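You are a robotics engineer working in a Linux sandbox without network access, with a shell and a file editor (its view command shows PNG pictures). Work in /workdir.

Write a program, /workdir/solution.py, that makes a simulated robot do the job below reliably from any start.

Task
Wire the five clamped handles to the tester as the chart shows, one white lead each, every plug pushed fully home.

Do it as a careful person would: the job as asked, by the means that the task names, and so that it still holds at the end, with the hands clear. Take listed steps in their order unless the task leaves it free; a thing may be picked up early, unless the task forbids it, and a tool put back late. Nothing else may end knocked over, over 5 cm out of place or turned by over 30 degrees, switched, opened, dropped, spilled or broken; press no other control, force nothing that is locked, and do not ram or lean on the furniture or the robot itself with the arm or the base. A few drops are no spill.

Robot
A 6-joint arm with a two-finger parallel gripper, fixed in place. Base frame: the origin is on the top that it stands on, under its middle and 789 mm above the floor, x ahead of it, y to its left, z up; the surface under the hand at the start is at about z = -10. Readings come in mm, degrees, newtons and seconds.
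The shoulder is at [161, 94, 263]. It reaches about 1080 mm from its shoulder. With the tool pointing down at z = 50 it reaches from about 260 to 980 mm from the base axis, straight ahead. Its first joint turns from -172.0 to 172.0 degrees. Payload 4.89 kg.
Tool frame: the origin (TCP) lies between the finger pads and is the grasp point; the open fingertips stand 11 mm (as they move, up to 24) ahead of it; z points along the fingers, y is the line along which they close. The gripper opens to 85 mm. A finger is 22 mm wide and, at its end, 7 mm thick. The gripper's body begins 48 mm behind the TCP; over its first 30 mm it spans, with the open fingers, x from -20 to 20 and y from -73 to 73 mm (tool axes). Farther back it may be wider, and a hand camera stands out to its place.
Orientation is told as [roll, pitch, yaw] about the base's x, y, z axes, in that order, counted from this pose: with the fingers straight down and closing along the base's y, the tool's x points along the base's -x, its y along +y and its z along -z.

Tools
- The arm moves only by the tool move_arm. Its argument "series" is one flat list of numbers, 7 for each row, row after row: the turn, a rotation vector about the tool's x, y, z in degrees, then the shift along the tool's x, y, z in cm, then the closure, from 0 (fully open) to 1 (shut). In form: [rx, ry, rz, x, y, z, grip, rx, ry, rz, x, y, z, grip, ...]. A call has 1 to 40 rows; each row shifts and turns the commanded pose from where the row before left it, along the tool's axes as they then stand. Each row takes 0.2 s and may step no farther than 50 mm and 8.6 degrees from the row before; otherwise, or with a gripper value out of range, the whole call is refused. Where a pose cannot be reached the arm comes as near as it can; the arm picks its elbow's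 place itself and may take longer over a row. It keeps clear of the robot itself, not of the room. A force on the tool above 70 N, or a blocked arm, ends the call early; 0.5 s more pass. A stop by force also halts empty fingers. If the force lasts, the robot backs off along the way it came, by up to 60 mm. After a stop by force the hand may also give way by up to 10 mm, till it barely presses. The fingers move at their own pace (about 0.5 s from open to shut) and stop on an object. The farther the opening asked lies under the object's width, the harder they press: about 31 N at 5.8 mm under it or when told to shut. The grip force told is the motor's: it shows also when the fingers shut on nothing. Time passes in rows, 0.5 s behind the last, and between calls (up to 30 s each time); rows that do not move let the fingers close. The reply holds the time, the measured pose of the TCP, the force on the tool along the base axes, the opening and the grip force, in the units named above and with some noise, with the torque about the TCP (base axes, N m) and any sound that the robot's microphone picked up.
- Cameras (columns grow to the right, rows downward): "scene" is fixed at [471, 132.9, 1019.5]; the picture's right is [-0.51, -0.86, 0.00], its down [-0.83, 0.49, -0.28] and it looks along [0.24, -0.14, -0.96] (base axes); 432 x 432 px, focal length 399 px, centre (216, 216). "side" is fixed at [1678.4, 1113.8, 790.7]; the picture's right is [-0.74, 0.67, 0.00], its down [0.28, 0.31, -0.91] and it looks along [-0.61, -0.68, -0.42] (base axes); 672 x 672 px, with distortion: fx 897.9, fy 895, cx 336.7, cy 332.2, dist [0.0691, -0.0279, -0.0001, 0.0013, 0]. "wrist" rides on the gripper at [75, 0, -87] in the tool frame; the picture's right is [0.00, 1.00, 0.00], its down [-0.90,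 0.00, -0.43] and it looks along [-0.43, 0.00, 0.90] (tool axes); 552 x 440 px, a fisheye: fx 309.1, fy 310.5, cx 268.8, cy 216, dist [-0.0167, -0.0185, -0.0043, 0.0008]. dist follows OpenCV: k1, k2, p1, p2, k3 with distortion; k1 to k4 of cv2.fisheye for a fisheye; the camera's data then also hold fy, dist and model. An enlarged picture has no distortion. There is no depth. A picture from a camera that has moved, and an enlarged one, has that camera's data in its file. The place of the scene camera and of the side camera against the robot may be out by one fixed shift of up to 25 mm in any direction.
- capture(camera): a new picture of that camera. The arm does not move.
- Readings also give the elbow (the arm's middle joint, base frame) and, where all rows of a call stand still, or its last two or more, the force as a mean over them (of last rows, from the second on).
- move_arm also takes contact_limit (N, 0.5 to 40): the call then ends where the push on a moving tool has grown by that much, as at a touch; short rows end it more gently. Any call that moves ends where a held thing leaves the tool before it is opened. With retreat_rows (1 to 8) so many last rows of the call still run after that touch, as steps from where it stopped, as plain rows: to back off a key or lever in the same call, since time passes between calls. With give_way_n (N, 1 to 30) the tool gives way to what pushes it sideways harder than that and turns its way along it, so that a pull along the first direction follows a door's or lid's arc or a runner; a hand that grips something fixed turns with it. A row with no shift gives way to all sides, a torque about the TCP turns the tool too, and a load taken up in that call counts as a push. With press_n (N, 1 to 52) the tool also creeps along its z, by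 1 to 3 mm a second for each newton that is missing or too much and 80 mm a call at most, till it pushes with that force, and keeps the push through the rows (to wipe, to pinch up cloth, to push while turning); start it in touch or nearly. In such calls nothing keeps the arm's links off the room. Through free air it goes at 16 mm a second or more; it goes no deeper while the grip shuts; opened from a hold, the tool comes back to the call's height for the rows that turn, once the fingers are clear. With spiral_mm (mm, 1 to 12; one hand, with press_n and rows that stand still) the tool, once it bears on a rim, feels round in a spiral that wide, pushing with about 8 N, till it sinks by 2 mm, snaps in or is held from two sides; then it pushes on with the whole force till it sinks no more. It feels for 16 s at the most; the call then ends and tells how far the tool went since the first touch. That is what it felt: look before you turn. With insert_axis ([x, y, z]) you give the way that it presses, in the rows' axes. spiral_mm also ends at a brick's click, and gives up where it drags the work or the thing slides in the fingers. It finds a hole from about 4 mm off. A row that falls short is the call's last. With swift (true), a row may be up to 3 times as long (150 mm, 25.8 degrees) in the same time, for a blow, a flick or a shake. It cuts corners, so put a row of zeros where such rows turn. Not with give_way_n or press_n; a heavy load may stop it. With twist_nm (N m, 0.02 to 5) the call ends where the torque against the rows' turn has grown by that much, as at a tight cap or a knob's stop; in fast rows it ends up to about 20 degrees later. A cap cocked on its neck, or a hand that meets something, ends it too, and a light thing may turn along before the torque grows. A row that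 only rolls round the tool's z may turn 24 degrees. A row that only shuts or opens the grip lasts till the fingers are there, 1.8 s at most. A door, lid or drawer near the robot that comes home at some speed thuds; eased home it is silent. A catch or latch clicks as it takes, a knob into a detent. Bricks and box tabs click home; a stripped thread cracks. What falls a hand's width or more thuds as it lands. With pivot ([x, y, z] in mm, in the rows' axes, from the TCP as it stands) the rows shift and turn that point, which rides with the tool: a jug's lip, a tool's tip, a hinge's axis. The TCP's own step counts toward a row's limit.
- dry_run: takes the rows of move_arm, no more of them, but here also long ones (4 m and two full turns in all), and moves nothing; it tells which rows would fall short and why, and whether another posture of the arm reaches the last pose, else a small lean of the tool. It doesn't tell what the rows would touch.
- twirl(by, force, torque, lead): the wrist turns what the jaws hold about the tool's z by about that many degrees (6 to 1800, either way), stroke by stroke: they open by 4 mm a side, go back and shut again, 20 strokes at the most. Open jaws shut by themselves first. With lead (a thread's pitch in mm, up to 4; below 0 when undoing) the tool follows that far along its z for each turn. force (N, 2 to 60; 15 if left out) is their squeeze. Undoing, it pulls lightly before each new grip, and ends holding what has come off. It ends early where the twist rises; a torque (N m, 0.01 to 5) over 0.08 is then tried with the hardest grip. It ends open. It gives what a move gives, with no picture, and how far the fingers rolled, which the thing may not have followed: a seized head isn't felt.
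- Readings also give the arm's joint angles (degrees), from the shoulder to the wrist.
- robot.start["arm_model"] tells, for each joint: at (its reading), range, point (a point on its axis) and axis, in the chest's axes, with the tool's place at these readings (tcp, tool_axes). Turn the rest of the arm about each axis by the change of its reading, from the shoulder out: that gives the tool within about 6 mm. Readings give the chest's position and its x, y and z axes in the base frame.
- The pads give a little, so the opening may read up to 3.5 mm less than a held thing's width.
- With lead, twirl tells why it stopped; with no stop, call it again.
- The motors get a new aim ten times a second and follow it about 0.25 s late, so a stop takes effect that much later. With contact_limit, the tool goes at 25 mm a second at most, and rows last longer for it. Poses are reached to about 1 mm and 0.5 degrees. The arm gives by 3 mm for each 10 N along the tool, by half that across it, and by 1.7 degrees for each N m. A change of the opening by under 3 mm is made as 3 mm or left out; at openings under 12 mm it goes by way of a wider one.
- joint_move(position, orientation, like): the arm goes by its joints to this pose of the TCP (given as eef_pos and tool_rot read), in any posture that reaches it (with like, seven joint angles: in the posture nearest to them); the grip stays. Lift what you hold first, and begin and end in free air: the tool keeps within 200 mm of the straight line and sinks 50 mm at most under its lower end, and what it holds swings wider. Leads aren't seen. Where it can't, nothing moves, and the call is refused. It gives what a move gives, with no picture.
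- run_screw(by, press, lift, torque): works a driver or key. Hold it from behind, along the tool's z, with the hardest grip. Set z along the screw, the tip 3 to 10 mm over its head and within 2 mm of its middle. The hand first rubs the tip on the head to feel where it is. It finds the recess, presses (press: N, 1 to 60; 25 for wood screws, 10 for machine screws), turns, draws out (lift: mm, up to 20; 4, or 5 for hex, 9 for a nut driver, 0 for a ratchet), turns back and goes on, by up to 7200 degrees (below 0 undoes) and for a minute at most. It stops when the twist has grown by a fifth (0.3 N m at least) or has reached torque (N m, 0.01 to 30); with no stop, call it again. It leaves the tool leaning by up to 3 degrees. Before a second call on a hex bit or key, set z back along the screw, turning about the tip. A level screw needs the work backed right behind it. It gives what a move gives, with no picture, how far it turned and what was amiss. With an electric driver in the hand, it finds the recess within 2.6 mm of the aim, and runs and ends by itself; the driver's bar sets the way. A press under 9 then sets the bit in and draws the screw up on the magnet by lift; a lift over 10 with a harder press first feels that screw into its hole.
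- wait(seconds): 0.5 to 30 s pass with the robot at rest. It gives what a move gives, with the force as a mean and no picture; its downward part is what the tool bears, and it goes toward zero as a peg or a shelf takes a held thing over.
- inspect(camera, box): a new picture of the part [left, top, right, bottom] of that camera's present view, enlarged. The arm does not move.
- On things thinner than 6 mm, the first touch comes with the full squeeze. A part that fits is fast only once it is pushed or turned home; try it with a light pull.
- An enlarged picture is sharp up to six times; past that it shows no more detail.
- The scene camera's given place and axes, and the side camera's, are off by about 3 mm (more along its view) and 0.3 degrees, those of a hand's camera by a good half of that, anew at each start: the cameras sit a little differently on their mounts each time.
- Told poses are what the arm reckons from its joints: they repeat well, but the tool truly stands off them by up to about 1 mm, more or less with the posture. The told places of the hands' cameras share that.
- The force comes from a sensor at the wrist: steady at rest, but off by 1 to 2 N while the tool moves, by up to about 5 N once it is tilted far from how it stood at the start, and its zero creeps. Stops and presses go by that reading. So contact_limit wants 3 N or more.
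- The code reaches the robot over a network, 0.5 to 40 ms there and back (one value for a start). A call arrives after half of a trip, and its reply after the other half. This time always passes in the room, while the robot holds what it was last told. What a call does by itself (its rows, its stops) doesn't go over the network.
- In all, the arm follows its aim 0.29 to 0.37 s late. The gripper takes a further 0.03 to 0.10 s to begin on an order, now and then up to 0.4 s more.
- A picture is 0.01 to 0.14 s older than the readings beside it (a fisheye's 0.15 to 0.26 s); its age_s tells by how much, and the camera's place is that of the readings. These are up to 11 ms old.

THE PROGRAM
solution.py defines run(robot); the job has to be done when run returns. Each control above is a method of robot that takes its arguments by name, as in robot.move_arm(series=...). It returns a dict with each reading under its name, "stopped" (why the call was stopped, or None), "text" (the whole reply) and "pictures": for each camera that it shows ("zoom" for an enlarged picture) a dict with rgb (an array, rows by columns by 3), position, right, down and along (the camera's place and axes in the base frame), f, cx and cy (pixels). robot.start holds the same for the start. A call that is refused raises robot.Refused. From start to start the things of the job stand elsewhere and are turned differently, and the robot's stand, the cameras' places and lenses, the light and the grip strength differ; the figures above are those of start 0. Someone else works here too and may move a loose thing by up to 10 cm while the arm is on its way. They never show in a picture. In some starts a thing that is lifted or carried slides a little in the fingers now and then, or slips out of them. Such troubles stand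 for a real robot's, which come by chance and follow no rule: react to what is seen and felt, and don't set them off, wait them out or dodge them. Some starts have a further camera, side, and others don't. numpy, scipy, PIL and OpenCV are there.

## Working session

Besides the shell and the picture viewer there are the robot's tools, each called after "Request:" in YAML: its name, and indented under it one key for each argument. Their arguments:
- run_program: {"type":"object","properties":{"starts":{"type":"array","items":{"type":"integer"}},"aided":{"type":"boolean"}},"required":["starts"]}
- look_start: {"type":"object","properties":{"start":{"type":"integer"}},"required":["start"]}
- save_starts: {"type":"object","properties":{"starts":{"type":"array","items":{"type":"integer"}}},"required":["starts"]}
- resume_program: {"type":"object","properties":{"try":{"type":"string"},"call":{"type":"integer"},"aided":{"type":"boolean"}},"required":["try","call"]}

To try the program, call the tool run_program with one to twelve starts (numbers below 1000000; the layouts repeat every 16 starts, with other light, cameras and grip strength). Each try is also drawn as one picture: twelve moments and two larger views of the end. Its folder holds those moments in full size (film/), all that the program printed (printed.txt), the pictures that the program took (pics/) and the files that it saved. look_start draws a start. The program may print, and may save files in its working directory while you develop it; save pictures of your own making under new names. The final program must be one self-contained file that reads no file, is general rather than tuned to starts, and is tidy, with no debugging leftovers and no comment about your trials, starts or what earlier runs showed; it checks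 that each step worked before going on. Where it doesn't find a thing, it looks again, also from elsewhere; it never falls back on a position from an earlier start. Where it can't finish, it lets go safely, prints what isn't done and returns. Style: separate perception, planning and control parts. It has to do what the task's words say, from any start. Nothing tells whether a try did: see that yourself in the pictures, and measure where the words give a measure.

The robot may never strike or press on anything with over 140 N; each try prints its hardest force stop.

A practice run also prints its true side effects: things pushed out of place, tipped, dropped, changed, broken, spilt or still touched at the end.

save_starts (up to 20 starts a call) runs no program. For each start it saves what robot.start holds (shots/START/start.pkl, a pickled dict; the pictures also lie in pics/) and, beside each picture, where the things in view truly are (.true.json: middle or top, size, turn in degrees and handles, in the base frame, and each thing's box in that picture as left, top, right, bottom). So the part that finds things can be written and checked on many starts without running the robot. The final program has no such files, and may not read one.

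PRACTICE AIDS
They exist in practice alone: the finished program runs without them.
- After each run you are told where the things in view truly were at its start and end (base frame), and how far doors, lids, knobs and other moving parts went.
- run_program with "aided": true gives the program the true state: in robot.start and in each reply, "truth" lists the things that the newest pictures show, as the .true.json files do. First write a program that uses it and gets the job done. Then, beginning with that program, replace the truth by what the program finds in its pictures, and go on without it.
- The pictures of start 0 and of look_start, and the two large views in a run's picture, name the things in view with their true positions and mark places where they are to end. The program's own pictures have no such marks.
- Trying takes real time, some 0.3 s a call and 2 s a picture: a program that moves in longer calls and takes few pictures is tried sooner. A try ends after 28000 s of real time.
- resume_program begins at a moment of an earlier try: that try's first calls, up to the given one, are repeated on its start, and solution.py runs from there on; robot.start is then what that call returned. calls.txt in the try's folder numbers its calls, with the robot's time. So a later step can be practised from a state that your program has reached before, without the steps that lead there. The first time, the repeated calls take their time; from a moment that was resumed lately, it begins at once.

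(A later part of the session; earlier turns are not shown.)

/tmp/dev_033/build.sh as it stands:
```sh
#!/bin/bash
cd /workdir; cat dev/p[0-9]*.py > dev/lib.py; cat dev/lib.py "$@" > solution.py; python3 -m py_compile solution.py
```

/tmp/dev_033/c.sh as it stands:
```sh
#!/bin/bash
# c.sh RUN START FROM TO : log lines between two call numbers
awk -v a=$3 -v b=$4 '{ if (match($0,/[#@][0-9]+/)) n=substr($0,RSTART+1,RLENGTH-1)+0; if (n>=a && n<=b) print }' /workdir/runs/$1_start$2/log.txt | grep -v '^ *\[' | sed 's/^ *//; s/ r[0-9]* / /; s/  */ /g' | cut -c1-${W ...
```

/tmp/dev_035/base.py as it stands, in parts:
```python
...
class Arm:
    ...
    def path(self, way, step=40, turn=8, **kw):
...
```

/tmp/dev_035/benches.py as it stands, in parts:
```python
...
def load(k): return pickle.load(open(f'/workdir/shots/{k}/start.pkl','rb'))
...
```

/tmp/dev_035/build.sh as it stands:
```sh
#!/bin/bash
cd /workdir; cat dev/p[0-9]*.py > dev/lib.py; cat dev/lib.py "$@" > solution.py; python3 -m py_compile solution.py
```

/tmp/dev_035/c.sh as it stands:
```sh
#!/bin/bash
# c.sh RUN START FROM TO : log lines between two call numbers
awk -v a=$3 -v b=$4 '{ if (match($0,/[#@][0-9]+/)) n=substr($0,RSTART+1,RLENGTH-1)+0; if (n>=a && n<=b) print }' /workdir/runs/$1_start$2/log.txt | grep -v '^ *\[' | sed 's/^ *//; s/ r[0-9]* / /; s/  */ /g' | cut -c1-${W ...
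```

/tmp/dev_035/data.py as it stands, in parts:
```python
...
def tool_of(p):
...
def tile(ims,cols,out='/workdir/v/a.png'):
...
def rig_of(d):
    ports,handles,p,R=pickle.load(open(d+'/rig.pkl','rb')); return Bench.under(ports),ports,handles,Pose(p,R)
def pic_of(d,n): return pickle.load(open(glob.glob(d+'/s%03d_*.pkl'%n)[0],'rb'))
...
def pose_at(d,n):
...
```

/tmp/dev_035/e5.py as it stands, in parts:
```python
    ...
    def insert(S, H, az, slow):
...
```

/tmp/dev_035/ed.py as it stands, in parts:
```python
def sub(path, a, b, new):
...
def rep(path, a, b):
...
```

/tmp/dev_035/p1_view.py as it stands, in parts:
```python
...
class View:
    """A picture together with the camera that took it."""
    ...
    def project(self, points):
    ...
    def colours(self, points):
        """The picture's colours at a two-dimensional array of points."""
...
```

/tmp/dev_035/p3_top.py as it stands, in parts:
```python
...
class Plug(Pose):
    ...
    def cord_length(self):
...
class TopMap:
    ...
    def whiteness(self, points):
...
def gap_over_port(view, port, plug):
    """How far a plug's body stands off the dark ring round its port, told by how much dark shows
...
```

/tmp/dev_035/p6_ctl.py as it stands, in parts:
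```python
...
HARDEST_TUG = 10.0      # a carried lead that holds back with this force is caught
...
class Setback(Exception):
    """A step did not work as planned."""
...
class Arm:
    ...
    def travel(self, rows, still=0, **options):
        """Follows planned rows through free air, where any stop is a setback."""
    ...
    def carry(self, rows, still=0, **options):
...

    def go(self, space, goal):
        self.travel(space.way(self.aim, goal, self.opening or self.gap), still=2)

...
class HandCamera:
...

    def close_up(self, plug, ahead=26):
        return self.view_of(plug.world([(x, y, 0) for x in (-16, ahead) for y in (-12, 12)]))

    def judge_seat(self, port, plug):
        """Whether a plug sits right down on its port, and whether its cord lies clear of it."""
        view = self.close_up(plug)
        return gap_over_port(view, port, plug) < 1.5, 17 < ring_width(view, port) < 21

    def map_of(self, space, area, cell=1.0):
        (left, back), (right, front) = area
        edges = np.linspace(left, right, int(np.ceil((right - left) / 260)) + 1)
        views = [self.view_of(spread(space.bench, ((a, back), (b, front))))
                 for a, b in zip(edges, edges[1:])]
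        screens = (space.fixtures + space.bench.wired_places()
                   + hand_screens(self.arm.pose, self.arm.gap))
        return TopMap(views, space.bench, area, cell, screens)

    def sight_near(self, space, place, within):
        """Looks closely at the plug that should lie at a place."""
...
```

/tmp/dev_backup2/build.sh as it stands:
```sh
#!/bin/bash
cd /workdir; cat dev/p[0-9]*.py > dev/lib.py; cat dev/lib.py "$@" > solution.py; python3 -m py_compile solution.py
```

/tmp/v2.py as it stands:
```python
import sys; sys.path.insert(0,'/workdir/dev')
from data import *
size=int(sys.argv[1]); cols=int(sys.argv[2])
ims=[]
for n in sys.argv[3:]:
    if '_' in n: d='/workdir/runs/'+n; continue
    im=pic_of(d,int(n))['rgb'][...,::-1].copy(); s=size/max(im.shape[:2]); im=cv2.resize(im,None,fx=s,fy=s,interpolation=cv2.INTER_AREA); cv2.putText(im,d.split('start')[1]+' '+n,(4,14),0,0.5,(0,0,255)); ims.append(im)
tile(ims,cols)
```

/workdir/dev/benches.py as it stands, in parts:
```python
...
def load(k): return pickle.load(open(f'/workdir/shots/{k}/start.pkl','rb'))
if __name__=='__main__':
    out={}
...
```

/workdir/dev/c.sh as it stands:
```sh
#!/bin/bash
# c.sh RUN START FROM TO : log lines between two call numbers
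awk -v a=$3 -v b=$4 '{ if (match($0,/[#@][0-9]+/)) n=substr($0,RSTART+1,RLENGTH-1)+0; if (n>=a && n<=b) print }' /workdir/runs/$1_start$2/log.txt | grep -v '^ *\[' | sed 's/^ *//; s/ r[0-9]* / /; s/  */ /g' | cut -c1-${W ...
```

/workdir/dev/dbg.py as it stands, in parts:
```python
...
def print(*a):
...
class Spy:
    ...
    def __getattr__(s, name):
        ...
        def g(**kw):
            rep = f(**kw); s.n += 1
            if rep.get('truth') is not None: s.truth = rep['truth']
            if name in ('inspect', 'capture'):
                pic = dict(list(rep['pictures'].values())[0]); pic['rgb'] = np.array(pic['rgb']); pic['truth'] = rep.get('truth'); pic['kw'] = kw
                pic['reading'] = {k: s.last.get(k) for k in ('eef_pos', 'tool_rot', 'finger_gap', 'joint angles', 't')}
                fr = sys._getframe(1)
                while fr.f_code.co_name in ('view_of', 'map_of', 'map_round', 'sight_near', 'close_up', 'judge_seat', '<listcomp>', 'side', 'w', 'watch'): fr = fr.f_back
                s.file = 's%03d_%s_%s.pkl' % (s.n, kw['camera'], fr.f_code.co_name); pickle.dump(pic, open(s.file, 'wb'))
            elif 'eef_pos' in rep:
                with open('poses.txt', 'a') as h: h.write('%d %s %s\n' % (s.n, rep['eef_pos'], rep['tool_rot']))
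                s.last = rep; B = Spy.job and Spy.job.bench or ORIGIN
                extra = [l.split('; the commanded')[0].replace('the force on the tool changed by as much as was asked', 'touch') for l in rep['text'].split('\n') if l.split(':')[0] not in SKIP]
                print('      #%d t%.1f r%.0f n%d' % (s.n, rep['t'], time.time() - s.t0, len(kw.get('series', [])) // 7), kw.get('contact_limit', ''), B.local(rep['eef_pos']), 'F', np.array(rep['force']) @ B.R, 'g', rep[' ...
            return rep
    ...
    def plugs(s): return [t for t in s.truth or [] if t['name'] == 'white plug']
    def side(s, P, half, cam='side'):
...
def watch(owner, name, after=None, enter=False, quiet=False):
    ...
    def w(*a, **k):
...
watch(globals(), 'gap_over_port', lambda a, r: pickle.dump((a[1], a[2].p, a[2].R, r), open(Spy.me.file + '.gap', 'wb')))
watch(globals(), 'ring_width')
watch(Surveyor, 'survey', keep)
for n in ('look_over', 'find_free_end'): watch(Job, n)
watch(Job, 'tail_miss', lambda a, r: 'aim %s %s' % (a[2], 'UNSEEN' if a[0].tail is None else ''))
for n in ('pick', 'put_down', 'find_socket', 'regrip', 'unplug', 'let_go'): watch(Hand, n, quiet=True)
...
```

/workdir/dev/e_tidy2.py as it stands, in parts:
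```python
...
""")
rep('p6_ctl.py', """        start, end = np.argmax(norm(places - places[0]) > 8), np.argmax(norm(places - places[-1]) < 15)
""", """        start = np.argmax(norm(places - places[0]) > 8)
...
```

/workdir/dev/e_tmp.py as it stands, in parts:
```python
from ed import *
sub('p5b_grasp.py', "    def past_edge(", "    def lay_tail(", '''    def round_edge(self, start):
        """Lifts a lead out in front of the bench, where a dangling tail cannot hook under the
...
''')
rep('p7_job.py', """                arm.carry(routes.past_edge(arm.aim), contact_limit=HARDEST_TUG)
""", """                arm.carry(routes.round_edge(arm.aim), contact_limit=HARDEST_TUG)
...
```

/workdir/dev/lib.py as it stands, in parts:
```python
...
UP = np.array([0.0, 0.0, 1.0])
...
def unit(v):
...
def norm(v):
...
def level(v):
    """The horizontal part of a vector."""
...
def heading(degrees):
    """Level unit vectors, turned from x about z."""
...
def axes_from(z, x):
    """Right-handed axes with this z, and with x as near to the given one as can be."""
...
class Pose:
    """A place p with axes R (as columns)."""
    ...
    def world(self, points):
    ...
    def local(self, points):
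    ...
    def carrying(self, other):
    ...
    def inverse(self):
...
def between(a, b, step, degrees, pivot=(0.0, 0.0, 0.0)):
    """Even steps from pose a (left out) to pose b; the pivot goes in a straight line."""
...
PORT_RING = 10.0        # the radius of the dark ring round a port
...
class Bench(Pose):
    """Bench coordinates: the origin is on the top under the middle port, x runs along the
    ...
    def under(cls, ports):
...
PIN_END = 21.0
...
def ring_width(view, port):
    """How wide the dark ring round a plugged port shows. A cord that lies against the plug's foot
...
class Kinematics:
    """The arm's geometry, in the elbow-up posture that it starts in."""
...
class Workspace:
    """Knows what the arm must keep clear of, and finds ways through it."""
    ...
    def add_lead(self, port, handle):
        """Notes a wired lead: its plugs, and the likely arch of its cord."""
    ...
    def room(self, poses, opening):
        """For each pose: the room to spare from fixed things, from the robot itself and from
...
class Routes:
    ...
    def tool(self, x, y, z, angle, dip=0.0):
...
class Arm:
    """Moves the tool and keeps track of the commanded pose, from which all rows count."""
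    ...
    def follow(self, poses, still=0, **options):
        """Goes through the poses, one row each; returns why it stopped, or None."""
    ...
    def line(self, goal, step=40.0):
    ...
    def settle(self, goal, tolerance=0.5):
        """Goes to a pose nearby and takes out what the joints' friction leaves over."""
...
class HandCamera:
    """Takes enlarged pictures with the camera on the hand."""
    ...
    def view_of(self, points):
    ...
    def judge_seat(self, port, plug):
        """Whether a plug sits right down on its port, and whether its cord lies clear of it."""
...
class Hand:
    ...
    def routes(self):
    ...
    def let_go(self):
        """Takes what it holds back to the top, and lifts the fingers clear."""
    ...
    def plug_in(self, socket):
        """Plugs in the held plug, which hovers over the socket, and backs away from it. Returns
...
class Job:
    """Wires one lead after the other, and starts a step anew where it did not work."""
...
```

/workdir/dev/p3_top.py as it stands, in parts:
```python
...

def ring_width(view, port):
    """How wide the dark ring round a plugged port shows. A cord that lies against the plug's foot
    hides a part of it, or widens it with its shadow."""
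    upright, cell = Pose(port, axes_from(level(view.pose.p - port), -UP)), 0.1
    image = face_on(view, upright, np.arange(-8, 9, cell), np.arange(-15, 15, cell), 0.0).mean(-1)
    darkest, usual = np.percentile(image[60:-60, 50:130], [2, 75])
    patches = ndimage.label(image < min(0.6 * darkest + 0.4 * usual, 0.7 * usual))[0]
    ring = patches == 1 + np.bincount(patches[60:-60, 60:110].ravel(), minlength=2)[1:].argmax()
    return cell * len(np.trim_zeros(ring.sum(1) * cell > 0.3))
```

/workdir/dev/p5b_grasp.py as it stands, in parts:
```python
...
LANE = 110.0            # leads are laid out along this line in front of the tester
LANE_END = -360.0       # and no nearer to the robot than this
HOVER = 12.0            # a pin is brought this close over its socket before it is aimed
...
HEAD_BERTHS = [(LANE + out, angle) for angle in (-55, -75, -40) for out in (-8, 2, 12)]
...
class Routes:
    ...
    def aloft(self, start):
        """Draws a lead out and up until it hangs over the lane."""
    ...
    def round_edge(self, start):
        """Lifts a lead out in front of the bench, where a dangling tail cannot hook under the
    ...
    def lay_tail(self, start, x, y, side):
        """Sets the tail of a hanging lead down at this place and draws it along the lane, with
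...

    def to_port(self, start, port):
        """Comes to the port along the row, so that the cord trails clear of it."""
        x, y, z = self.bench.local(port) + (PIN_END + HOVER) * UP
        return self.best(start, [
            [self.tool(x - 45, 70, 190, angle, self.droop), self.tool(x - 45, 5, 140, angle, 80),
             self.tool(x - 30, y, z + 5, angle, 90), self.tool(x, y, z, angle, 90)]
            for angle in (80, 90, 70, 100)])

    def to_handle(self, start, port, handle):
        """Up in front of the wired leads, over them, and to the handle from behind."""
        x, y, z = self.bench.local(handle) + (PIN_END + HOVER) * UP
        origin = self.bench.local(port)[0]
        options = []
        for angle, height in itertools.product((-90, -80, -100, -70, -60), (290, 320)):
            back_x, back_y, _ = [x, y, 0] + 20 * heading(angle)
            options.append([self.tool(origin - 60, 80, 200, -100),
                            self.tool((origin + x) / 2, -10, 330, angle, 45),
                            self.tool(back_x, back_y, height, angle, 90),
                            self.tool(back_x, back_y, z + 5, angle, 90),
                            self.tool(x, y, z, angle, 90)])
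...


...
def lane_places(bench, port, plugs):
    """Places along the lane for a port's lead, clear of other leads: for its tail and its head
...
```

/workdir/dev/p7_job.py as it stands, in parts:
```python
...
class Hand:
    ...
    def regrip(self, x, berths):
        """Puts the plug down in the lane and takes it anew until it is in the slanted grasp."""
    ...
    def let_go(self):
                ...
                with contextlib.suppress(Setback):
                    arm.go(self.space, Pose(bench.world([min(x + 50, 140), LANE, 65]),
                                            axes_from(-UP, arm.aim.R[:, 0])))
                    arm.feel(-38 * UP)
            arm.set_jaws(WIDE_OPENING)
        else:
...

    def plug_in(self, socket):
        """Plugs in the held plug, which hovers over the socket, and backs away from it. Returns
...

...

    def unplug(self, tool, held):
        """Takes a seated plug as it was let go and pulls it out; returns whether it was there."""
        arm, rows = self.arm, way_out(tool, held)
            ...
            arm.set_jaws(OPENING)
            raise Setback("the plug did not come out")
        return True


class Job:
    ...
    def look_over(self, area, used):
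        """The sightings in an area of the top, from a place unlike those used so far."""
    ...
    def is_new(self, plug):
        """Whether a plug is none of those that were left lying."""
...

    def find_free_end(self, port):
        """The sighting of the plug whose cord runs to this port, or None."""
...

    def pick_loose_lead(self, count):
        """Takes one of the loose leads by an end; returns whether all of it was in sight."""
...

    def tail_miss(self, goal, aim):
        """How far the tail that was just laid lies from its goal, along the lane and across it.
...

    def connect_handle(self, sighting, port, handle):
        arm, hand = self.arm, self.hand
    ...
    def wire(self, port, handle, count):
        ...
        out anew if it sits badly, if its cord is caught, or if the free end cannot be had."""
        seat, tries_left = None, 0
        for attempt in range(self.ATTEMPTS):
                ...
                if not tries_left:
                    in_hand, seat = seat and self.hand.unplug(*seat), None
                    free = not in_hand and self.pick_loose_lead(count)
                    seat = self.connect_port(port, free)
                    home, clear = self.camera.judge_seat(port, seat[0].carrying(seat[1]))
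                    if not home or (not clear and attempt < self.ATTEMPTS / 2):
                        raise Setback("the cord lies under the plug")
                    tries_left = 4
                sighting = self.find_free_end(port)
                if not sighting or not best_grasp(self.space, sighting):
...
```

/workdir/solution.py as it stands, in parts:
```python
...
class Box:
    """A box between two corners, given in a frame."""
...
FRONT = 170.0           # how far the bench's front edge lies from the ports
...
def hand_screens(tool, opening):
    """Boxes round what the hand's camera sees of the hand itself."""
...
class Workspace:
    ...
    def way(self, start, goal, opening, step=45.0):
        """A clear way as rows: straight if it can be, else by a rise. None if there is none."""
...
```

```bash
cd /workdir && cat > dev/mkx.py <<'E'
# mkx.py OUT run_dir:call ... -> writes CASES for resume experiments
import sys,re; sys.path.insert(0,'/workdir/dev')
from data import *
cases=[]
for a in sys.argv[2:]:
    d,n=a.split(':'); n=int(n); d='/workdir/runs/'+d
    B,ports,handles,c=rig_of(d); st=pickle.load(open(d+'/start.pkl','rb'))
    f=sorted(g for g in glob.glob(d+'/s*_plug_in.pkl.arg') if int(os.path.basename(g)[1:4])>=n)[0]
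    p,R,_=pickle.load(open(f,'rb')); held=tool_of(pickle.load(open(f[:-4],'rb'))).inverse().carrying(Pose(p,R))
    k=int(np.argmin(norm(ports-p)))
    cases.append(dict(at=pose_at(d,n).p.tolist(),ports=ports.tolist(),handles=handles.tolist(),cp=c.p.tolist(),cR=c.R.tolist(),hp=held.p.tolist(),hR=held.R.tolist(),k=k,kin={x:st[x] for x in ('arm_model','chest position')}))
open(sys.argv[1],'w').write('''
CASES=%r
def resume(robot):
    r = robot.wait(seconds=0.5); w = robot.capture(camera='wrist')
    st = dict(r); st['pictures'] = w['pictures']; st['text'] = ''
    class R:
        start = st; Refused = robot.Refused; move_arm = robot.move_arm; inspect = robot.inspect; capture = robot.capture
    spy = Spy(R); arm = Arm(spy); arm.opening = 0; cam = HandCamera(spy, arm)
    c = min(CASES, key=lambda c: norm(arm.pose.p - c['at'])); A = np.array
    ports, handles = A(c['ports']), A(c['handles']); cam.correction = Pose(A(c['cp']), A(c['cR']))
    space = Workspace(Kinematics(c['kin']), Bench.under(ports)); job = Job(arm, cam, space)
    for i in range(c['k']): space.add_lead(ports[i], handles[i])
    job.hand.held, job.hand.slanted = Pose(A(c['hp']), A(c['hR'])), True
    return job, ports[c['k']], handles[c['k']]
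'''%cases)
E
python3 dev/mkx.py dev/xc.py 040_start78:269 040_start73:326 040_start104:225 && cat > dev/x4.py <<'E'

def run(robot):
    job, port, handle = resume(robot); arm, hand, cam, B = job.arm, job.hand, job.camera, job.bench
    def look():
        cam.view_of(port + np.array([(x, y, z) for x in (-35, 35) for y in (-20, 25) for z in (0, 25)]) @ B.R.T)
        Spy.me.side(port + 30 * UP, 90)
    look()
    outward = unit(level(arm.pose.carrying(hand.held).R[:, 2]))
    def at(x, y, z): return Pose(port + B.R @ [x, y, PIN_END + z], axes_from(outward, -UP)).carrying(hand.held.inverse())
    arm.settle(at(0, 0, 5)); look()
    print(arm.follow(arm.line(at(0, 0, 1), 5) + between(at(0, 0, 1), at(0, 25, 1), 6, 5), still=2)); look()
    print(arm.follow(between(at(0, 25, 1), at(0, 0, 1), 6, 5), still=2)); look()
    arm.settle(at(0, 0, 12))
    seat = hand.plug_in(port); print(cam.judge_seat(port, seat[0].carrying(seat[1]))); Spy.me.side(port + 30 * UP, 90)
E
dev/build.sh dev/dbg.py dev/xc.py dev/x4.py
```

```text
(no output)
```

Request:
resume_program:
  try: "040_start78"
  call: 269

```text
start 78: the program ran to its end; ended at 686 s after 42 calls; force stops 0; side effects: none; picture: runs/041_start78/film.png
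truly, at the start (base frame, mm): white lead middle [661.0, -788.0, -3.0]; white plug middle [745.0, -725.0, 0.0], turned 127.0 degrees; white plug middle [724.0, -700.0, 0.0], turned 144.0 degrees; white lead middle [525.0, -762.0, -4.0]; white plug middle [654.0, -728.0, 0.0], turned 91.0 degrees; white plug middle [580.0, -729.0, 0.0], turned 100.0 degrees; white lead middle [574.0, -609.0, -3.0]; white plug middle [675.0, -552.0, 0.0], turned 142.0 degrees; white plug middle [581.0, -488.0, 0.0], turned 168.0 degrees; white lead middle [228.0, -355.0, -4.0]; white plug middle [284.0, -312.0, 0.0], turned 161.0 degrees; white plug middle [275.0, -246.0, 0.0], turned -179.0 degrees; white lead middle [160.0, -174.0, -3.0]; white plug middle [243.0, -242.0, 0.0], turned 57.0 degrees; white plug middle [278.0, -166.0, 0.0], turned 89.0 degrees; finished handle number eleven minus button middle [-139.0, -383.0, 27.0], slid to -0.0 (shut 0.0, open 1.0)
truly, at the end (base frame, mm): white lead middle [661.0, -788.0, -3.0]; white plug middle [745.0, -725.0, 0.0], turned 127.0 degrees; white plug middle [724.0, -700.0, 0.0], turned 144.0 degrees; white lead middle [364.0, -371.0, 37.0]; white plug middle [372.0, -443.0, 56.0], turned -174.0 degrees; white plug middle [275.0, -232.0, 0.0], turned 26.0 degrees; white lead middle [456.0, -611.0, 162.0]; white plug middle [379.0, -600.0, 187.0], turned 43.0 degrees; white plug middle [494.0, -575.0, 56.0], turned 123.0 degrees; white lead middle [402.0, -529.0, 179.0]; white plug middle [420.0, -644.0, 187.0], turned -137.0 degrees; white plug middle [413.0, -487.0, 56.0], turned 125.0 degrees; white lead middle [374.0, -475.0, 151.0]; white plug middle [297.0, -512.0, 187.0], turned 43.0 degrees; white plug middle [453.0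, -531.0, 56.0], turned 122.0 degrees
truly, parts that move: finished handle number eleven minus button slides from 0 (shut) to 1 (open) mm: -0 at the start, -0 to -0 on the way, -0 at the end; finished handle number eleven power button slides from 0 (shut) to 1 (open) mm: -0 at the start, -0 to -0 on the way, -0 at the end
```

```bash
cd /workdir && N=30 W=150 dev/c.sh 041 78 0 16; grep -E "ring_w|gap_over" runs/041_start78/log.txt; python3 /tmp/v2.py 330 5 041_start78 $(ls runs/041_start78 | grep -E "wrist_(look|run).*pkl$" | cut -c2-4) $(ls runs/041_start78 | grep -E "side.*pkl$" | cut -c2-4 | tail -5)
```

```text
#4 t634.0 n3 [-56.3 20. 91.7] F [-0.4 -1.7 2.2] g 16.8 J6 103.2
#7 t636.4 n8 [-56.7 44.6 87.7] F [-0.5 -2.3 1. ] g 16.8 J6 107.0
None
#10 t638.5 n7 [-56.3 19.9 87.4] F [-0.2 -1.1 0.8] g 16.8 J6 103.5
None
#13 t639.8 n3 [-56.4 19.8 98.3] F [-0.4 -1.5 0.6] g 16.8 J6 103.5
>plug_in @13
<plug_advance @14 (-0.10 0.37) 
#15 t641.4 n3 [-56.1 19.5 92. ] F [-0.2 -1.4 1.2] g 16.8 J6 103.1
#16 t643.4 n9 4.0 [-56. 19.5 85.4] F [ 0.3 -2.2 1.4] g 16.8 J6 103.1 stopped in row 7: touch
<gap_over_port @39 0.00  
<ring_width @39 9.60  
```

View /workdir/v/a.png

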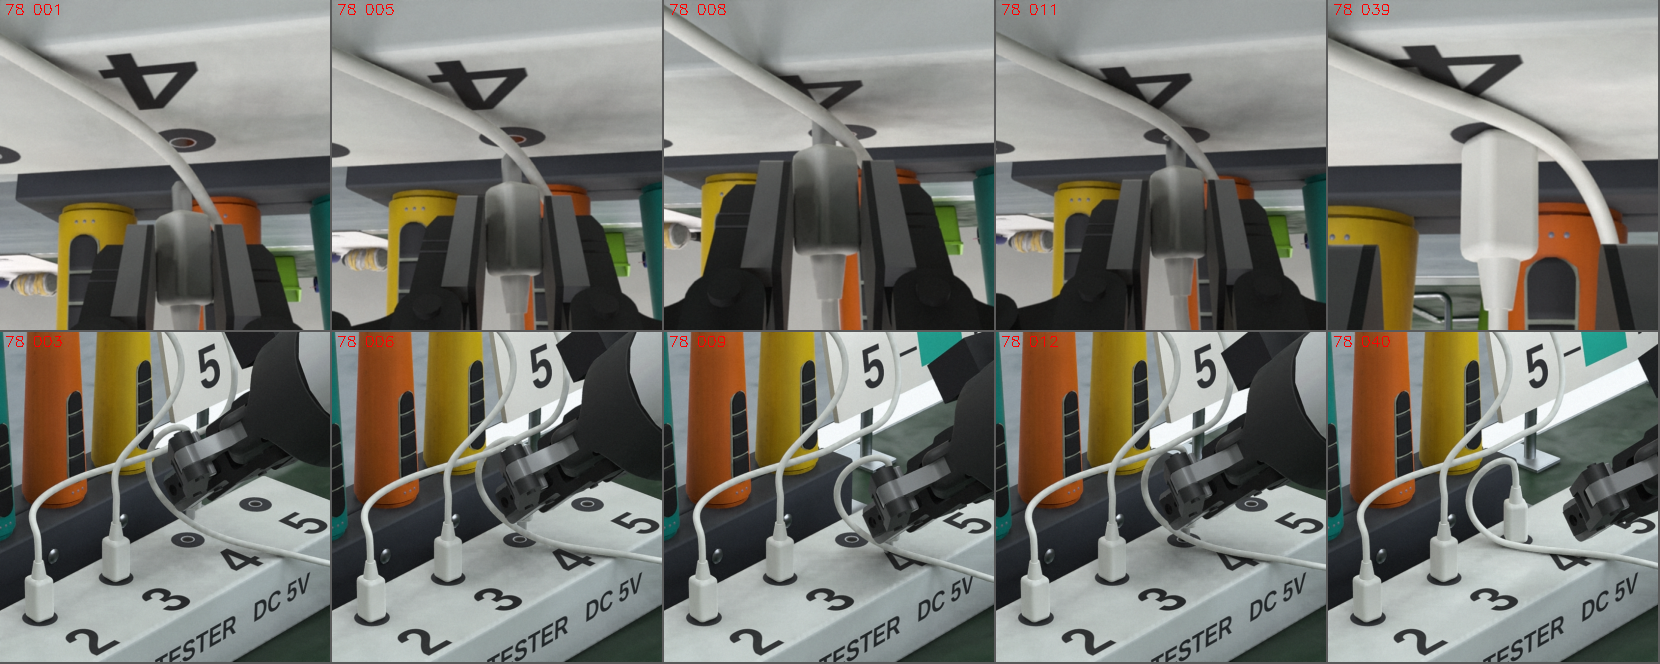

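```bash
cd /workdir && cat > dev/x4.py <<'E'

def run(robot):
    job, port, handle = resume(robot); arm, hand, cam, B = job.arm, job.hand, job.camera, job.bench
    def look():
        cam.view_of(port + np.array([(x, y, z) for x in (-35, 35) for y in (-20, 25) for z in (0, 25)]) @ B.R.T)
        Spy.me.side(port + 30 * UP, 90)
    def at(a, z): return hand.routes().tool(*(B.local(port) + (PIN_END + z) * UP), a, 90)
    print([(a, job.space.room([at(a, -9)], 12)) for a in range(50, 140, 10)])
    for a in (60, 80, 100, 115):
        arm.settle(at(a, 4), 1); look()
    arm.settle(at(115, 12))
    seat = hand.plug_in(port); print(cam.judge_seat(port, seat[0].carrying(seat[1]))); Spy.me.side(port + 30 * UP, 90)
E
dev/build.sh dev/dbg.py dev/xc.py dev/x4.py
```

```text
(no output)
```

Request:
resume_program:
  try: "040_start78"
  call: 269

```text
start 78: the program ran to its end; ended at 678 s after 35 calls; force stops 0; side effects: none; picture: runs/042_start78/film.png
truly, at the start (base frame, mm): white lead middle [661.0, -788.0, -3.0]; white plug middle [745.0, -725.0, 0.0], turned 127.0 degrees; white plug middle [724.0, -700.0, 0.0], turned 144.0 degrees; white lead middle [525.0, -762.0, -4.0]; white plug middle [654.0, -728.0, 0.0], turned 91.0 degrees; white plug middle [580.0, -729.0, 0.0], turned 100.0 degrees; white lead middle [574.0, -609.0, -3.0]; white plug middle [675.0, -552.0, 0.0], turned 142.0 degrees; white plug middle [581.0, -488.0, 0.0], turned 168.0 degrees; white lead middle [228.0, -355.0, -4.0]; white plug middle [284.0, -312.0, 0.0], turned 161.0 degrees; white plug middle [275.0, -246.0, 0.0], turned -179.0 degrees; white lead middle [160.0, -174.0, -3.0]; white plug middle [243.0, -242.0, 0.0], turned 57.0 degrees;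 white plug middle [278.0, -166.0, 0.0], turned 89.0 degrees; finished handle number eleven minus button middle [-139.0, -383.0, 27.0], slid to -0.0 (shut 0.0, open 1.0)
truly, at the end (base frame, mm): white lead middle [661.0, -788.0, -3.0]; white plug middle [745.0, -725.0, 0.0], turned 127.0 degrees; white plug middle [724.0, -700.0, 0.0], turned 144.0 degrees; white lead middle [374.0, -362.0, 31.0]; white plug middle [372.0, -443.0, 56.0], turned -144.0 degrees; white plug middle [274.0, -232.0, 0.0], turned 27.0 degrees; white lead middle [456.0, -611.0, 162.0]; white plug middle [379.0, -600.0, 187.0], turned 43.0 degrees; white plug middle [494.0, -575.0, 56.0], turned 123.0 degrees; white lead middle [402.0, -529.0, 179.0]; white plug middle [420.0, -644.0, 187.0], turned -137.0 degrees; white plug middle [413.0, -487.0, 56.0], turned 125.0 degrees; white lead middle [374.0, -475.0, 151.0]; white plug middle [297.0, -512.0, 187.0], turned 43.0 degrees; white plug middle [453.0, -531.0, 56.0], turned 122.0 degrees
truly, parts that move: finished handle number eleven minus button slides from 0 (shut) to 1 (open) mm: -0 at the start, -0 to -0 on the way, -0 at the end
```

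```bash
cd /workdir && head -1 runs/042_start78/log.txt | sed 's/array//g'; grep -E "ring_w|gap_over" runs/042_start78/log.txt; python3 /tmp/v2.py 300 5 042_start78 $(ls runs/042_start78 | grep -E "wrist_(look|run).*pkl$" | cut -c2-4) $(ls runs/042_start78 | grep -E "side.*pkl$" | cut -c2-4 | tail -5)
```

```text
[(50, (([4.7]), ([14.1]))), (60, (([11.7]), ([21.]))), (70, (([12.1]), ([28.8]))), (80, (([12.1]), ([36.9]))), (90, (([12.1]), ([41.8]))), (100, (([12.1]), ([44.8]))), (110, (([12.1]), ([47.9]))), (120, (([12.1]), ([51.1]))), (130, (([12.1]), ([54.2])))]
<gap_over_port @32 0.45  
<ring_width @32 18.50  
```

View /workdir/v/a.png

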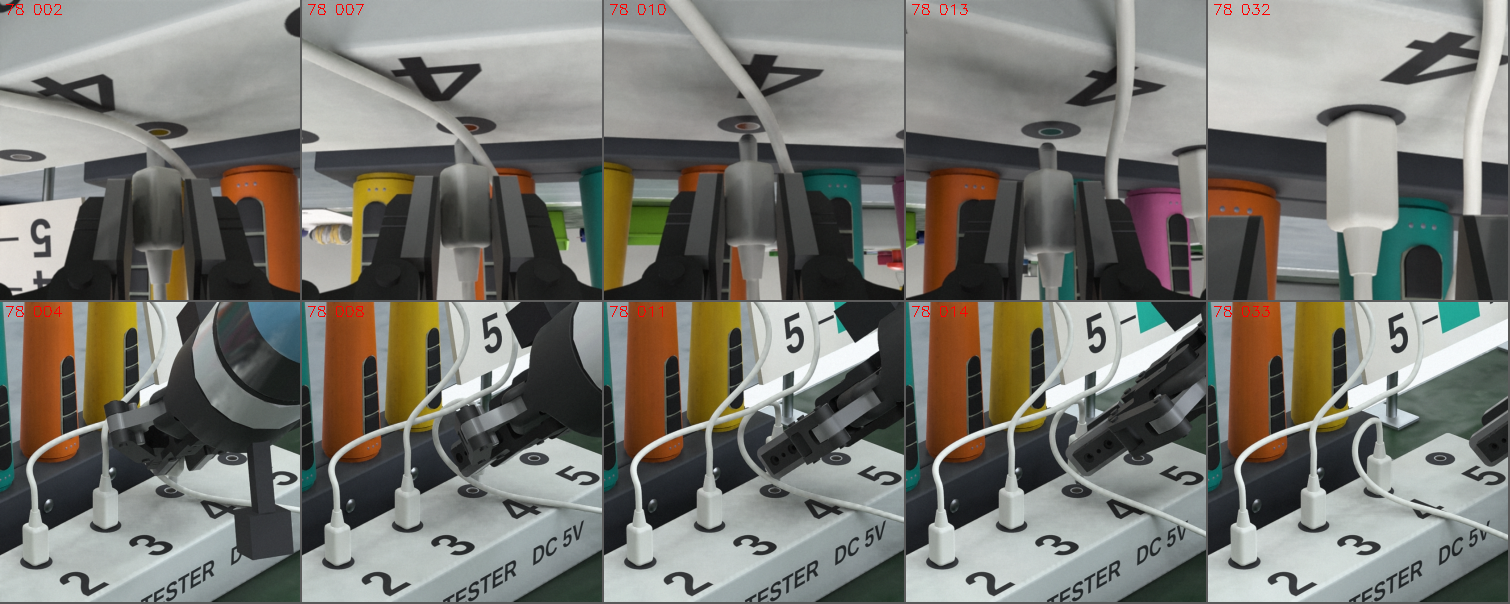

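```bash
cd /workdir; grep -n "PORT_RING" dev/p*.py | head -3; sed -n '/def colours/,/^$/p' dev/p1_view.py; dev/build.sh; cat > /tmp/r1.py <<'E'
import sys; sys.path.insert(0,'/workdir/dev')
from data import *
def ring_cover(view, port, span=100, dbg=False):
    top = Pose(port, axes_from(UP, view.pose.p - port))
    ways = heading(np.linspace(-span, span, 41))
    shifts = np.array(list(itertools.product(np.arange(-5, 5.1, 0.25), np.arange(-2, 2.1, 0.2), [0])))
    rim, beyond = (view.colours(top.world(shifts[:, None] + (PORT_RING + by) * ways)).mean(-1) for by in (-0.9, 0.9))
    best = (beyond - rim).mean(1).argmax()
    dark, light = np.percentile(rim[best], 20), np.median(beyond[best])
    rel = (rim[best] - dark) / max(light - dark, 1)
    if dbg: return rel, shifts[best], dark, light, view.project(top.world(shifts[best] + (PORT_RING - .9) * ways))
    return np.mean(rel > 0.5)
if __name__=='__main__':
  res=[]
  for g in sorted(glob.glob('/workdir/runs/*/*.pkl.gap')):
    d=os.path.dirname(g)
    if not os.path.exists(d+'/rig.pkl'): d2='/workdir/runs/040_'+d.split('_')[-1]
    else: d2=d
    if not os.path.exists(d2+'/rig.pkl'): continue
    port,p,R,gap=pickle.load(open(g,'rb')); v=View(pickle.load(open(g[:-4],'rb')),rig_of(d2)[3])
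    rel,sh,dark,light,px=ring_cover(v,port,dbg=True)
    c=px.mean(0).astype(int); w=int(np.ptp(px[:,0])*0.95); im=np.pad(v.rgb[...,::-1],((w,w),(w,w),(0,0)))[c[1]+w-w*2//3:c[1]+w+w*2//3,c[0]:c[0]+2*w]
    res.append((np.mean(rel>0.5),rel.max(),g.split('runs/')[1].replace('start','')[:-19].replace('_wrist',''),gap,ring_width(v,port),sh,dark,light,cv2.resize(im,(180,120),interpolation=cv2.INTER_AREA)))
  res.sort(key=lambda r:(-r[0],-r[1])); pickle.dump(res,open('/tmp/res.pkl','wb'))
  print(len(res), 'shift',np.percentile([r[5] for r in res],[1,50,99],axis=0).T, 'ratio',np.percentile([r[6]/r[7] for r in res],[0,50,95,100]))
  ims=[]
  for r in res[:48]:
    im=r[-1].copy(); cv2.putText(im,r[2],(2,10),0,0.36,(0,0,255)); cv2.putText(im,'%.2f %.2f g%.1f w%.0f'%(r[0],r[1],r[3],r[4]),(2,115),0,0.4,(255,0,0)); ims.append(im)
  tile(ims,8)
E
python3 /tmp/r1.py
```

```text
dev/p2_rig.py:4:PORT_RING = 10.0        # the radius of the dark ring round a port
dev/p3_top.py:215:    gaps = widths + (np.sqrt(PORT_RING ** 2 - ys ** 2) - 4.4) * depth / distance
    def colours(self, points):
        """The picture's colours at a two-dimensional array of points."""
        pixels = np.clip(self.project(points), -9, 9999).astype(np.float32)
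        return cv2.remap(self.rgb, pixels[..., 0], pixels[..., 1], cv2.INTER_LINEAR)

269 shift [[-5.  -0.5  4.7]
 [-1.1  0.4  2. ]
 [ 0.   0.   0. ]] ratio [0.2 0.3 0.4 0.6]
```

View /workdir/v/a.png

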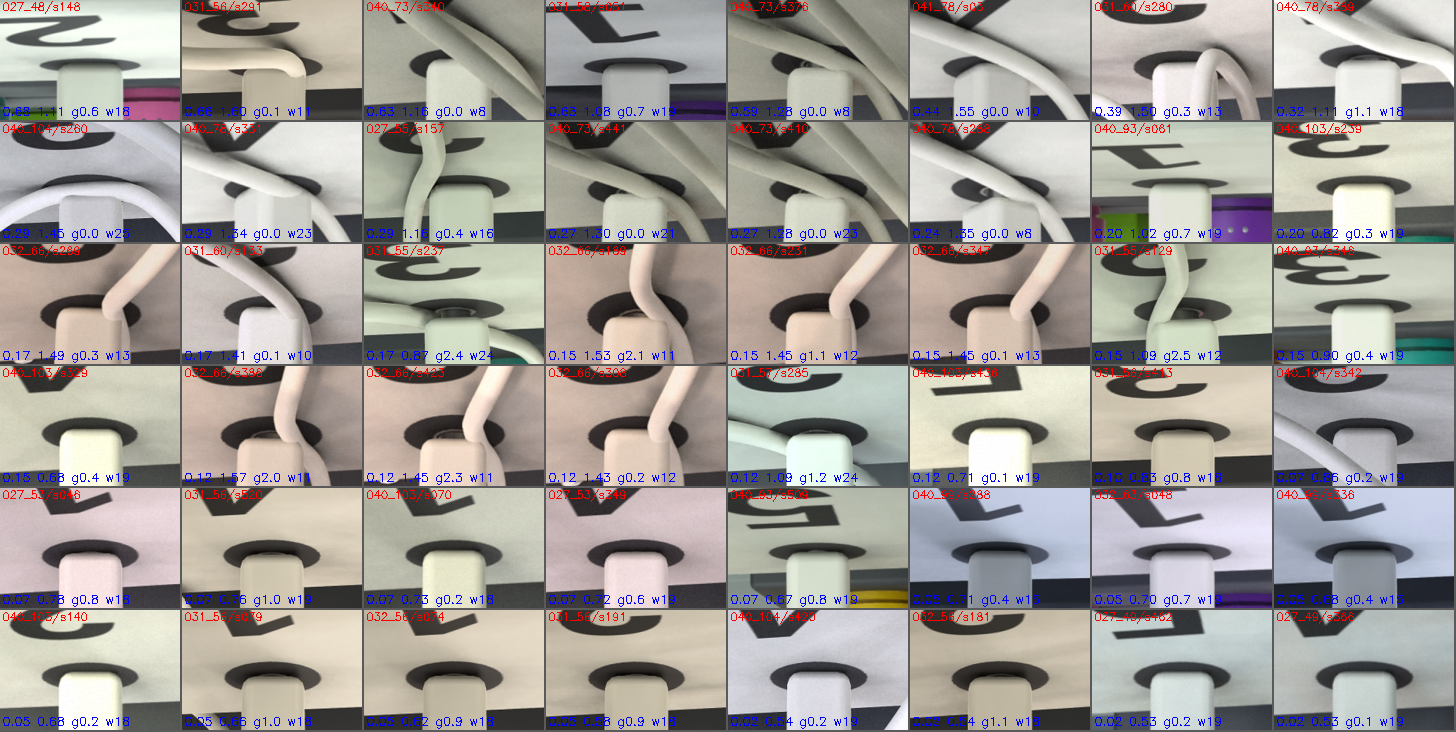

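```bash
cd /workdir && python3 - <<'E'
s=open('/tmp/r1.py').read()
a=s.index('def ring_cover'); b=s.index("if __name__")
s=s[:a]+'''def ring_cover(view, port, span=105, dbg=False):
    top = Pose(port, axes_from(UP, view.pose.p - port))
    ways = heading(np.linspace(-span, span, 41))
    shifts = np.array(list(itertools.product([0], *[np.arange(-3, 3, 0.1)] * 2)))[:, None]

    def shades(points):
        return view.colours(top.world(points)).mean(-1)

    middle = shifts[(shades(shifts + 10.3 * ways) - shades(shifts + 8.6 * ways)).mean(1).argmax()]
    rim = shades(middle + np.arange(7.8, 9.1, 0.3)[:, None, None] * ways).min(0)
    dark, light = np.percentile(rim, 20), np.median(shades([middle + 12 * ways]))
    rel = (rim - dark) / max(light - dark, 1)
    if dbg: return rel, middle[0], dark, light, view.project(top.world(middle + 9 * ways))
    return np.mean(rel > 0.5)
'''+s[b:].replace('res[:48]','res[:32]+[r for r in res[32:] if not 17<r[4]<21 or r[3]>1.3][:16]')
open('/tmp/r1.py','w').write(s)
E
python3 /tmp/r1.py
```

```text
269 shift [[ 0.   0.   0. ]
 [-1.1  0.4  2.2]
 [-1.3  0.   1.1]] ratio [0.2 0.3 0.3 0.7]
```

View /workdir/v/a.png

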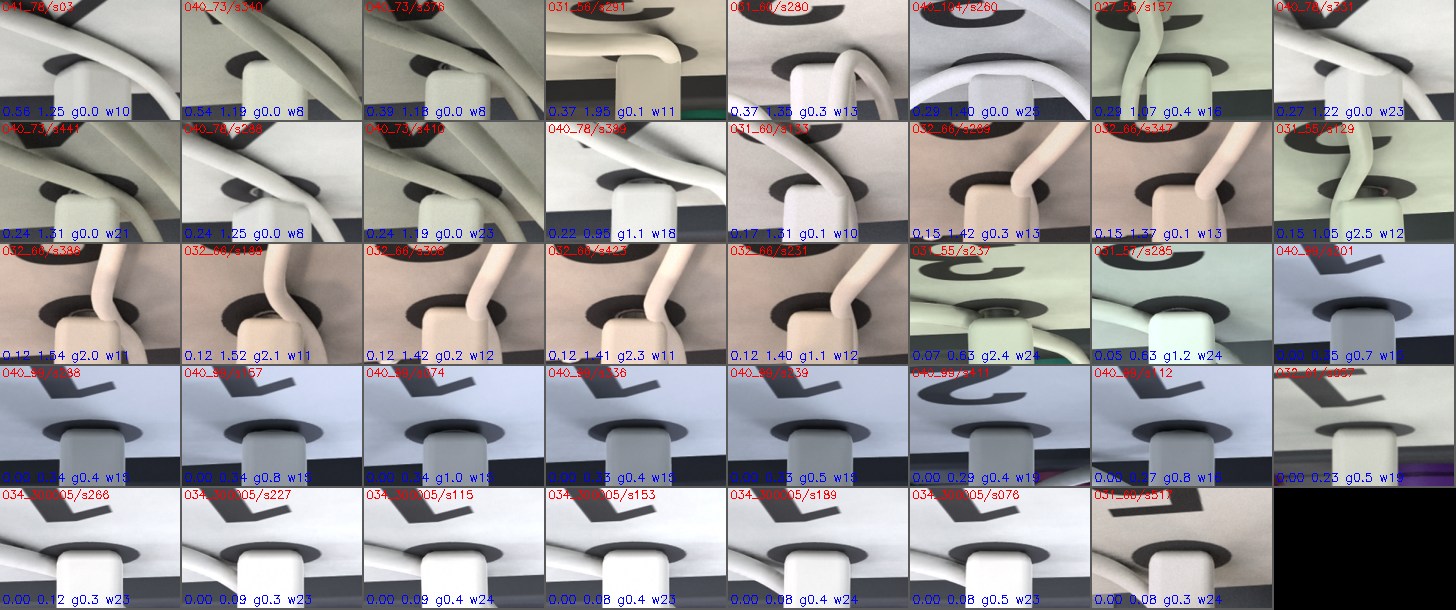

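```bash
cd /workdir && cat > dev/ed20.py <<'E'
from ed import *
sub('p3_top.py','def ring_width(',None,'''def ring_is_clear(view, port):
    """Whether the near half of the dark ring round a port shows whole, with no cord across it."""
    top, ways = Pose(port, axes_from(UP, view.pose.p - port)), heading(np.linspace(-105, 105, 41))
    shifts = np.array(list(itertools.product([0], *[np.arange(-3, 3, 0.1)] * 2)))[:, None]

    def shades(points):
        return view.colours(top.world(points)).mean(-1)

    middle = shifts[(shades(shifts + 10.3 * ways) - shades(shifts + 8.6 * ways)).mean(1).argmax()]
    rim = shades(middle + np.arange(7.8, 9.1, 0.3)[:, None, None] * ways).min(0)
    return rim.max() < (np.percentile(rim, 20) + np.median(shades([middle + 12 * ways]))) / 2


''')
sub('p6_ctl.py','    def judge_seat(','    def map_of(','''    def sees_ring(self, port):
        return ring_is_clear(self.view_of(port + 15 * heading(np.arange(0, 360, 45))), port)

    def judge_seat(self, port, plug):
        """Whether a plug sits right down on its port, and whether all cords lie clear of it."""
        view = self.close_up(plug)
        return gap_over_port(view, port, plug) < 1.5, ring_is_clear(view, port)

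''')
rep('p6_ctl.py','def map_of(self, space, area, cell=1.0):','def map_of(self, space, area, cell=1.0, held=None):')
rep('p6_ctl.py','''                   + hand_screens(self.arm.pose, self.arm.gap))
''','''                   + hand_screens(self.arm.pose, self.arm.gap))
        if held:
            screens.append(Box(self.arm.pose.carrying(held), (-25, -7, -7), (27, 7, 7)))
''')
rep('p6_ctl.py','''    def go(self, space, goal):
        self.travel(space.way(self.aim, goal, self.opening or self.gap), still=2)''','''    def go(self, space, goal, **options):
        self.travel(space.way(self.aim, goal, self.opening or self.gap), still=2, **options)''')
rep('p6_ctl.py','def close_up(self, plug, ahead=26):','def close_up(self, plug):')
rep('p6_ctl.py','(-16, ahead)','(-16, 26)')
sub('p5b_grasp.py','    def to_port(','    def to_handle(','''    def port_ways(self, port, in_front):
        """Ways to the port along the row, or so far in front of it, on which the cord trails."""
        x, y, z = self.bench.local(port) + (PIN_END + HOVER) * UP
        return [[self.tool(x - 45, 70, 190, angle, self.droop),
                 self.tool(x - 45, in_front + 5, 140, angle, 80),
                 self.tool(x - 30, in_front, z + 5, angle, 90), self.tool(x, y, z, angle, 90)]
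                for angle in (80, 90, 70, 100)]

    def to_port(self, start, port, in_front):
        return self.best(start, self.port_ways(port, in_front))

    def from_port(self, start, port):
        return self.best(start, [way[::-1] for way in self.port_ways(port, 0)])

    def swivel(self, start, port, angle):
        """Turns a plug that hovers over a port to this heading, or part of the way."""
        place = self.bench.local(port) + (PIN_END + HOVER) * UP
        return (self.best(start, [[self.tool(*place, angle, 90)]], ample=True)
                or self.best(start, [[self.tool(*place, (angle + 85) / 2, 90)]]))

''')
rep('p7_job.py','''                    arm.go(self.space, Pose(bench.world([min(x + 50, 140), LANE, 65]),
                                            axes_from(-UP, arm.aim.R[:, 0])))
''','''                    over_lane = bench.world([min(x + 50, 140), LANE, 65])
                    arm.go(self.space, Pose(over_lane, axes_from(-UP, arm.aim.R[:, 0])),
                           contact_limit=HARDEST_TUG)
''')
rep('p7_job.py','''    def plug_in(self, socket):''','''    def come_to_port(self, port, misfits):
        """Brings the held plug over a port and turns it until the loop of its cord hangs clear.
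        Each time that the plug has sat badly, it comes in another way."""
        arm, routes = self.arm, self.routes()
        arm.carry(routes.to_port(arm.aim, port, 35 * (misfits % 2)), still=2)
        for count, angle in enumerate((115, 60, 125)):
            if count >= misfits % 3 and self.camera.sees_ring(port):
                return
            arm.carry(routes.swivel(arm.aim, port, angle) or [arm.aim], still=2)

    def plug_in(self, socket):''')
sub('p7_job.py','    def find_free_end(','    def pick_loose_lead(','''    def find_free_end(self, port, leeway):
        """The sighting of the plug whose cord runs to this port, or None. It lies within the
        leeway of where the tail was laid."""
        def rest_of_way(plug):
            return norm(level(plug.cord[-1] - port))

        used, x = [], self.bench.local(port)[0]
        for left, right in ((-380, 100), (-380, 100), (-120, 320)):
            ends = [s for s in self.look_over(((x + left, -115), (x + right, FRONT)), used)
                    if self.is_new(s.plug) and norm(s.plug.p - self.tail) < leeway
                    and s.plug.cord_length() + rest_of_way(s.plug) < 440]
            if ends:
                return min(ends, key=lambda s: rest_of_way(s.plug) + norm(s.plug.p - self.tail) / 2)
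        return None

''')
sub('p7_job.py','    def tail_miss(','    def connect_handle(','''    def look_for_tail(self, x, aim, mistaken):
        """Where the tail lies that was just aimed at a place in the lane, or None; and whether a
        cord crosses the edge. A plug that lay there before the tail was lifted is not the tail."""
        top = self.camera.map_of(self.space, ((x - 90, 0), (x + 160, FRONT)), held=self.hand.held)
        brink = self.bench.world(np.linspace((x - 80, 158, 6), (x + 150, 158, 6), 200))
        tails = [plug.p for plug in top.plugs()
                 if self.is_new(plug) and all(norm(plug.p - old) > 4 for old in mistaken)]
        return (min(tails, key=lambda tail: norm(self.bench.local(tail)[:2] - aim), default=None),
                top.whiteness(brink).max() > 0.7)

    def lay_out(self, x, side, free=True):
        """Lifts the held lead, with care unless it is known to be free, and lays its tail in the
        lane, again and again until it is seen there."""
        arm, routes, mistaken = self.arm, self.hand.routes(), []
        arm.carry(routes.aloft(arm.aim), **({} if free else {"contact_limit": HARDEST_TUG}))
        aim = goal = np.array([x, LANE - 10 + 10 * side])
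        for attempt in range(8):
            arm.carry(routes.lay_tail(arm.aim, *aim, side), still=3)
            arm.trail = [arm.aim]
            self.tail, overhangs = self.look_for_tail(x, aim, mistaken)
            if self.tail is None:
                miss = np.array([0, 45 if overhangs else -25])
            else:
                short, out = miss = self.bench.local(self.tail)[:2] - goal
                if -30 - 8 * attempt < out < 40 and (short < 40 or side < 0 or attempt > 2):
                    return
                mistaken.append(self.tail)
            if self.tail is None or overhangs or miss[1] > 40:
                arm.carry(routes.round_edge(arm.aim), contact_limit=HARDEST_TUG)
                arm.trail = [arm.aim]
            aim = np.clip(aim - 0.7 * miss, (max(x - 80, LANE_END - 40), 55), (x, 150))
        raise Setback("the lead's tail would not lie in the lane")

    def connect_port(self, port, free, misfits):
        """Lays the held lead along the lane and plugs its head into the port."""
        tail, head, far_tail = lane_places(self.bench, port, self.left_lying)
        if not self.hand.slanted:
            self.lay_out(tail, -1, free)
            self.hand.regrip(head, HEAD_BERTHS)
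            free = True
        self.lay_out(far_tail, 1, free)
        self.hand.come_to_port(port, misfits)
        return self.hand.plug_in(port)

''')
rep('p7_job.py','''    def unplug(self, tool, held):
        """Takes a seated plug as it was let go and pulls it out; returns whether it was there."""''','''    def unplug(self, port, tool, held):
        """Takes a seated plug as it was let go and pulls it out; returns whether it was there."""''')
rep('p7_job.py','''            raise Setback("the plug did not come out")
''','''            raise Setback("the plug did not come out")
        arm.follow(self.routes().from_port(arm.aim, port) or [], contact_limit=HARDEST_TUG)
''')
rep('p7_job.py','seat, tries_left = None, 0','seat, tries_left, misfits = None, 0, 0')
rep('p7_job.py','self.hand.unplug(*seat)','self.hand.unplug(port, *seat)')
rep('p7_job.py','seat = self.connect_port(port, free)','seat = self.connect_port(port, free, misfits)')
rep('p7_job.py','''                        raise Setback("the cord lies under the plug")''','''                        misfits += 1
                        raise Setback("a cord lies under the plug")''')
rep('p7_job.py','sighting = self.find_free_end(port)','sighting = self.find_free_end(port, 200 if tries_left == 4 else np.inf)')
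rep('dbg.py',"watch(globals(), 'ring_width')","watch(globals(), 'ring_is_clear')")
rep('dbg.py',"watch(Job, 'tail_miss', lambda a, r: 'aim %s %s' % (a[2], 'UNSEEN' if a[0].tail is None else ''))","watch(Job, 'look_for_tail', lambda a, r: 'aim %s %s' % (a[2], 'UNSEEN' if r[0] is None else a[0].bench.local(r[0])[:2]))")
rep('dbg.py',"'judge_seat', '<listcomp>'","'judge_seat', 'sees_ring', '<listcomp>'")
E
cd dev && python3 ed20.py && cd .. && dev/build.sh && python3 -c "import ast;ast.parse(open('solution.py').read())" && awk 'length>100' solution.py; grep -n "close_up(" solution.py
```

```text
1375:    def close_up(self, plug):
1383:        view = self.close_up(plug)
1404:        sighting.plug.note_tilt(nose_up(self.close_up(sighting.plug), sighting.plug), top.eye)
1570:        ahead, plainness = plug_advance(self.camera.close_up(plug), plug)
```

```bash
cd /workdir && python3 dev/mkx.py dev/xc.py 040_start78:269 040_start73:324 040_start104:223 && cat > dev/x4.py <<'E'

def run(robot):
    job, port, handle = resume(robot); arm, hand, cam, B = job.arm, job.hand, job.camera, job.bench
    for misfits in range(3):
        hand.come_to_port(port, misfits); Spy.me.side(port + 30 * UP, 110)
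        seat = hand.plug_in(port); ok = cam.judge_seat(port, seat[0].carrying(seat[1])); Spy.me.side(port + 30 * UP, 110)
        if all(ok) and misfits: break
        hand.let_go(); hand.unplug(port, *seat); Spy.me.side(port + 30 * UP, 110)
        job.lay_out(lane_places(B, port, [])[2], 1, False)
E
dev/build.sh dev/dbg.py dev/xc.py dev/x4.py
```

```text
(no output)
```

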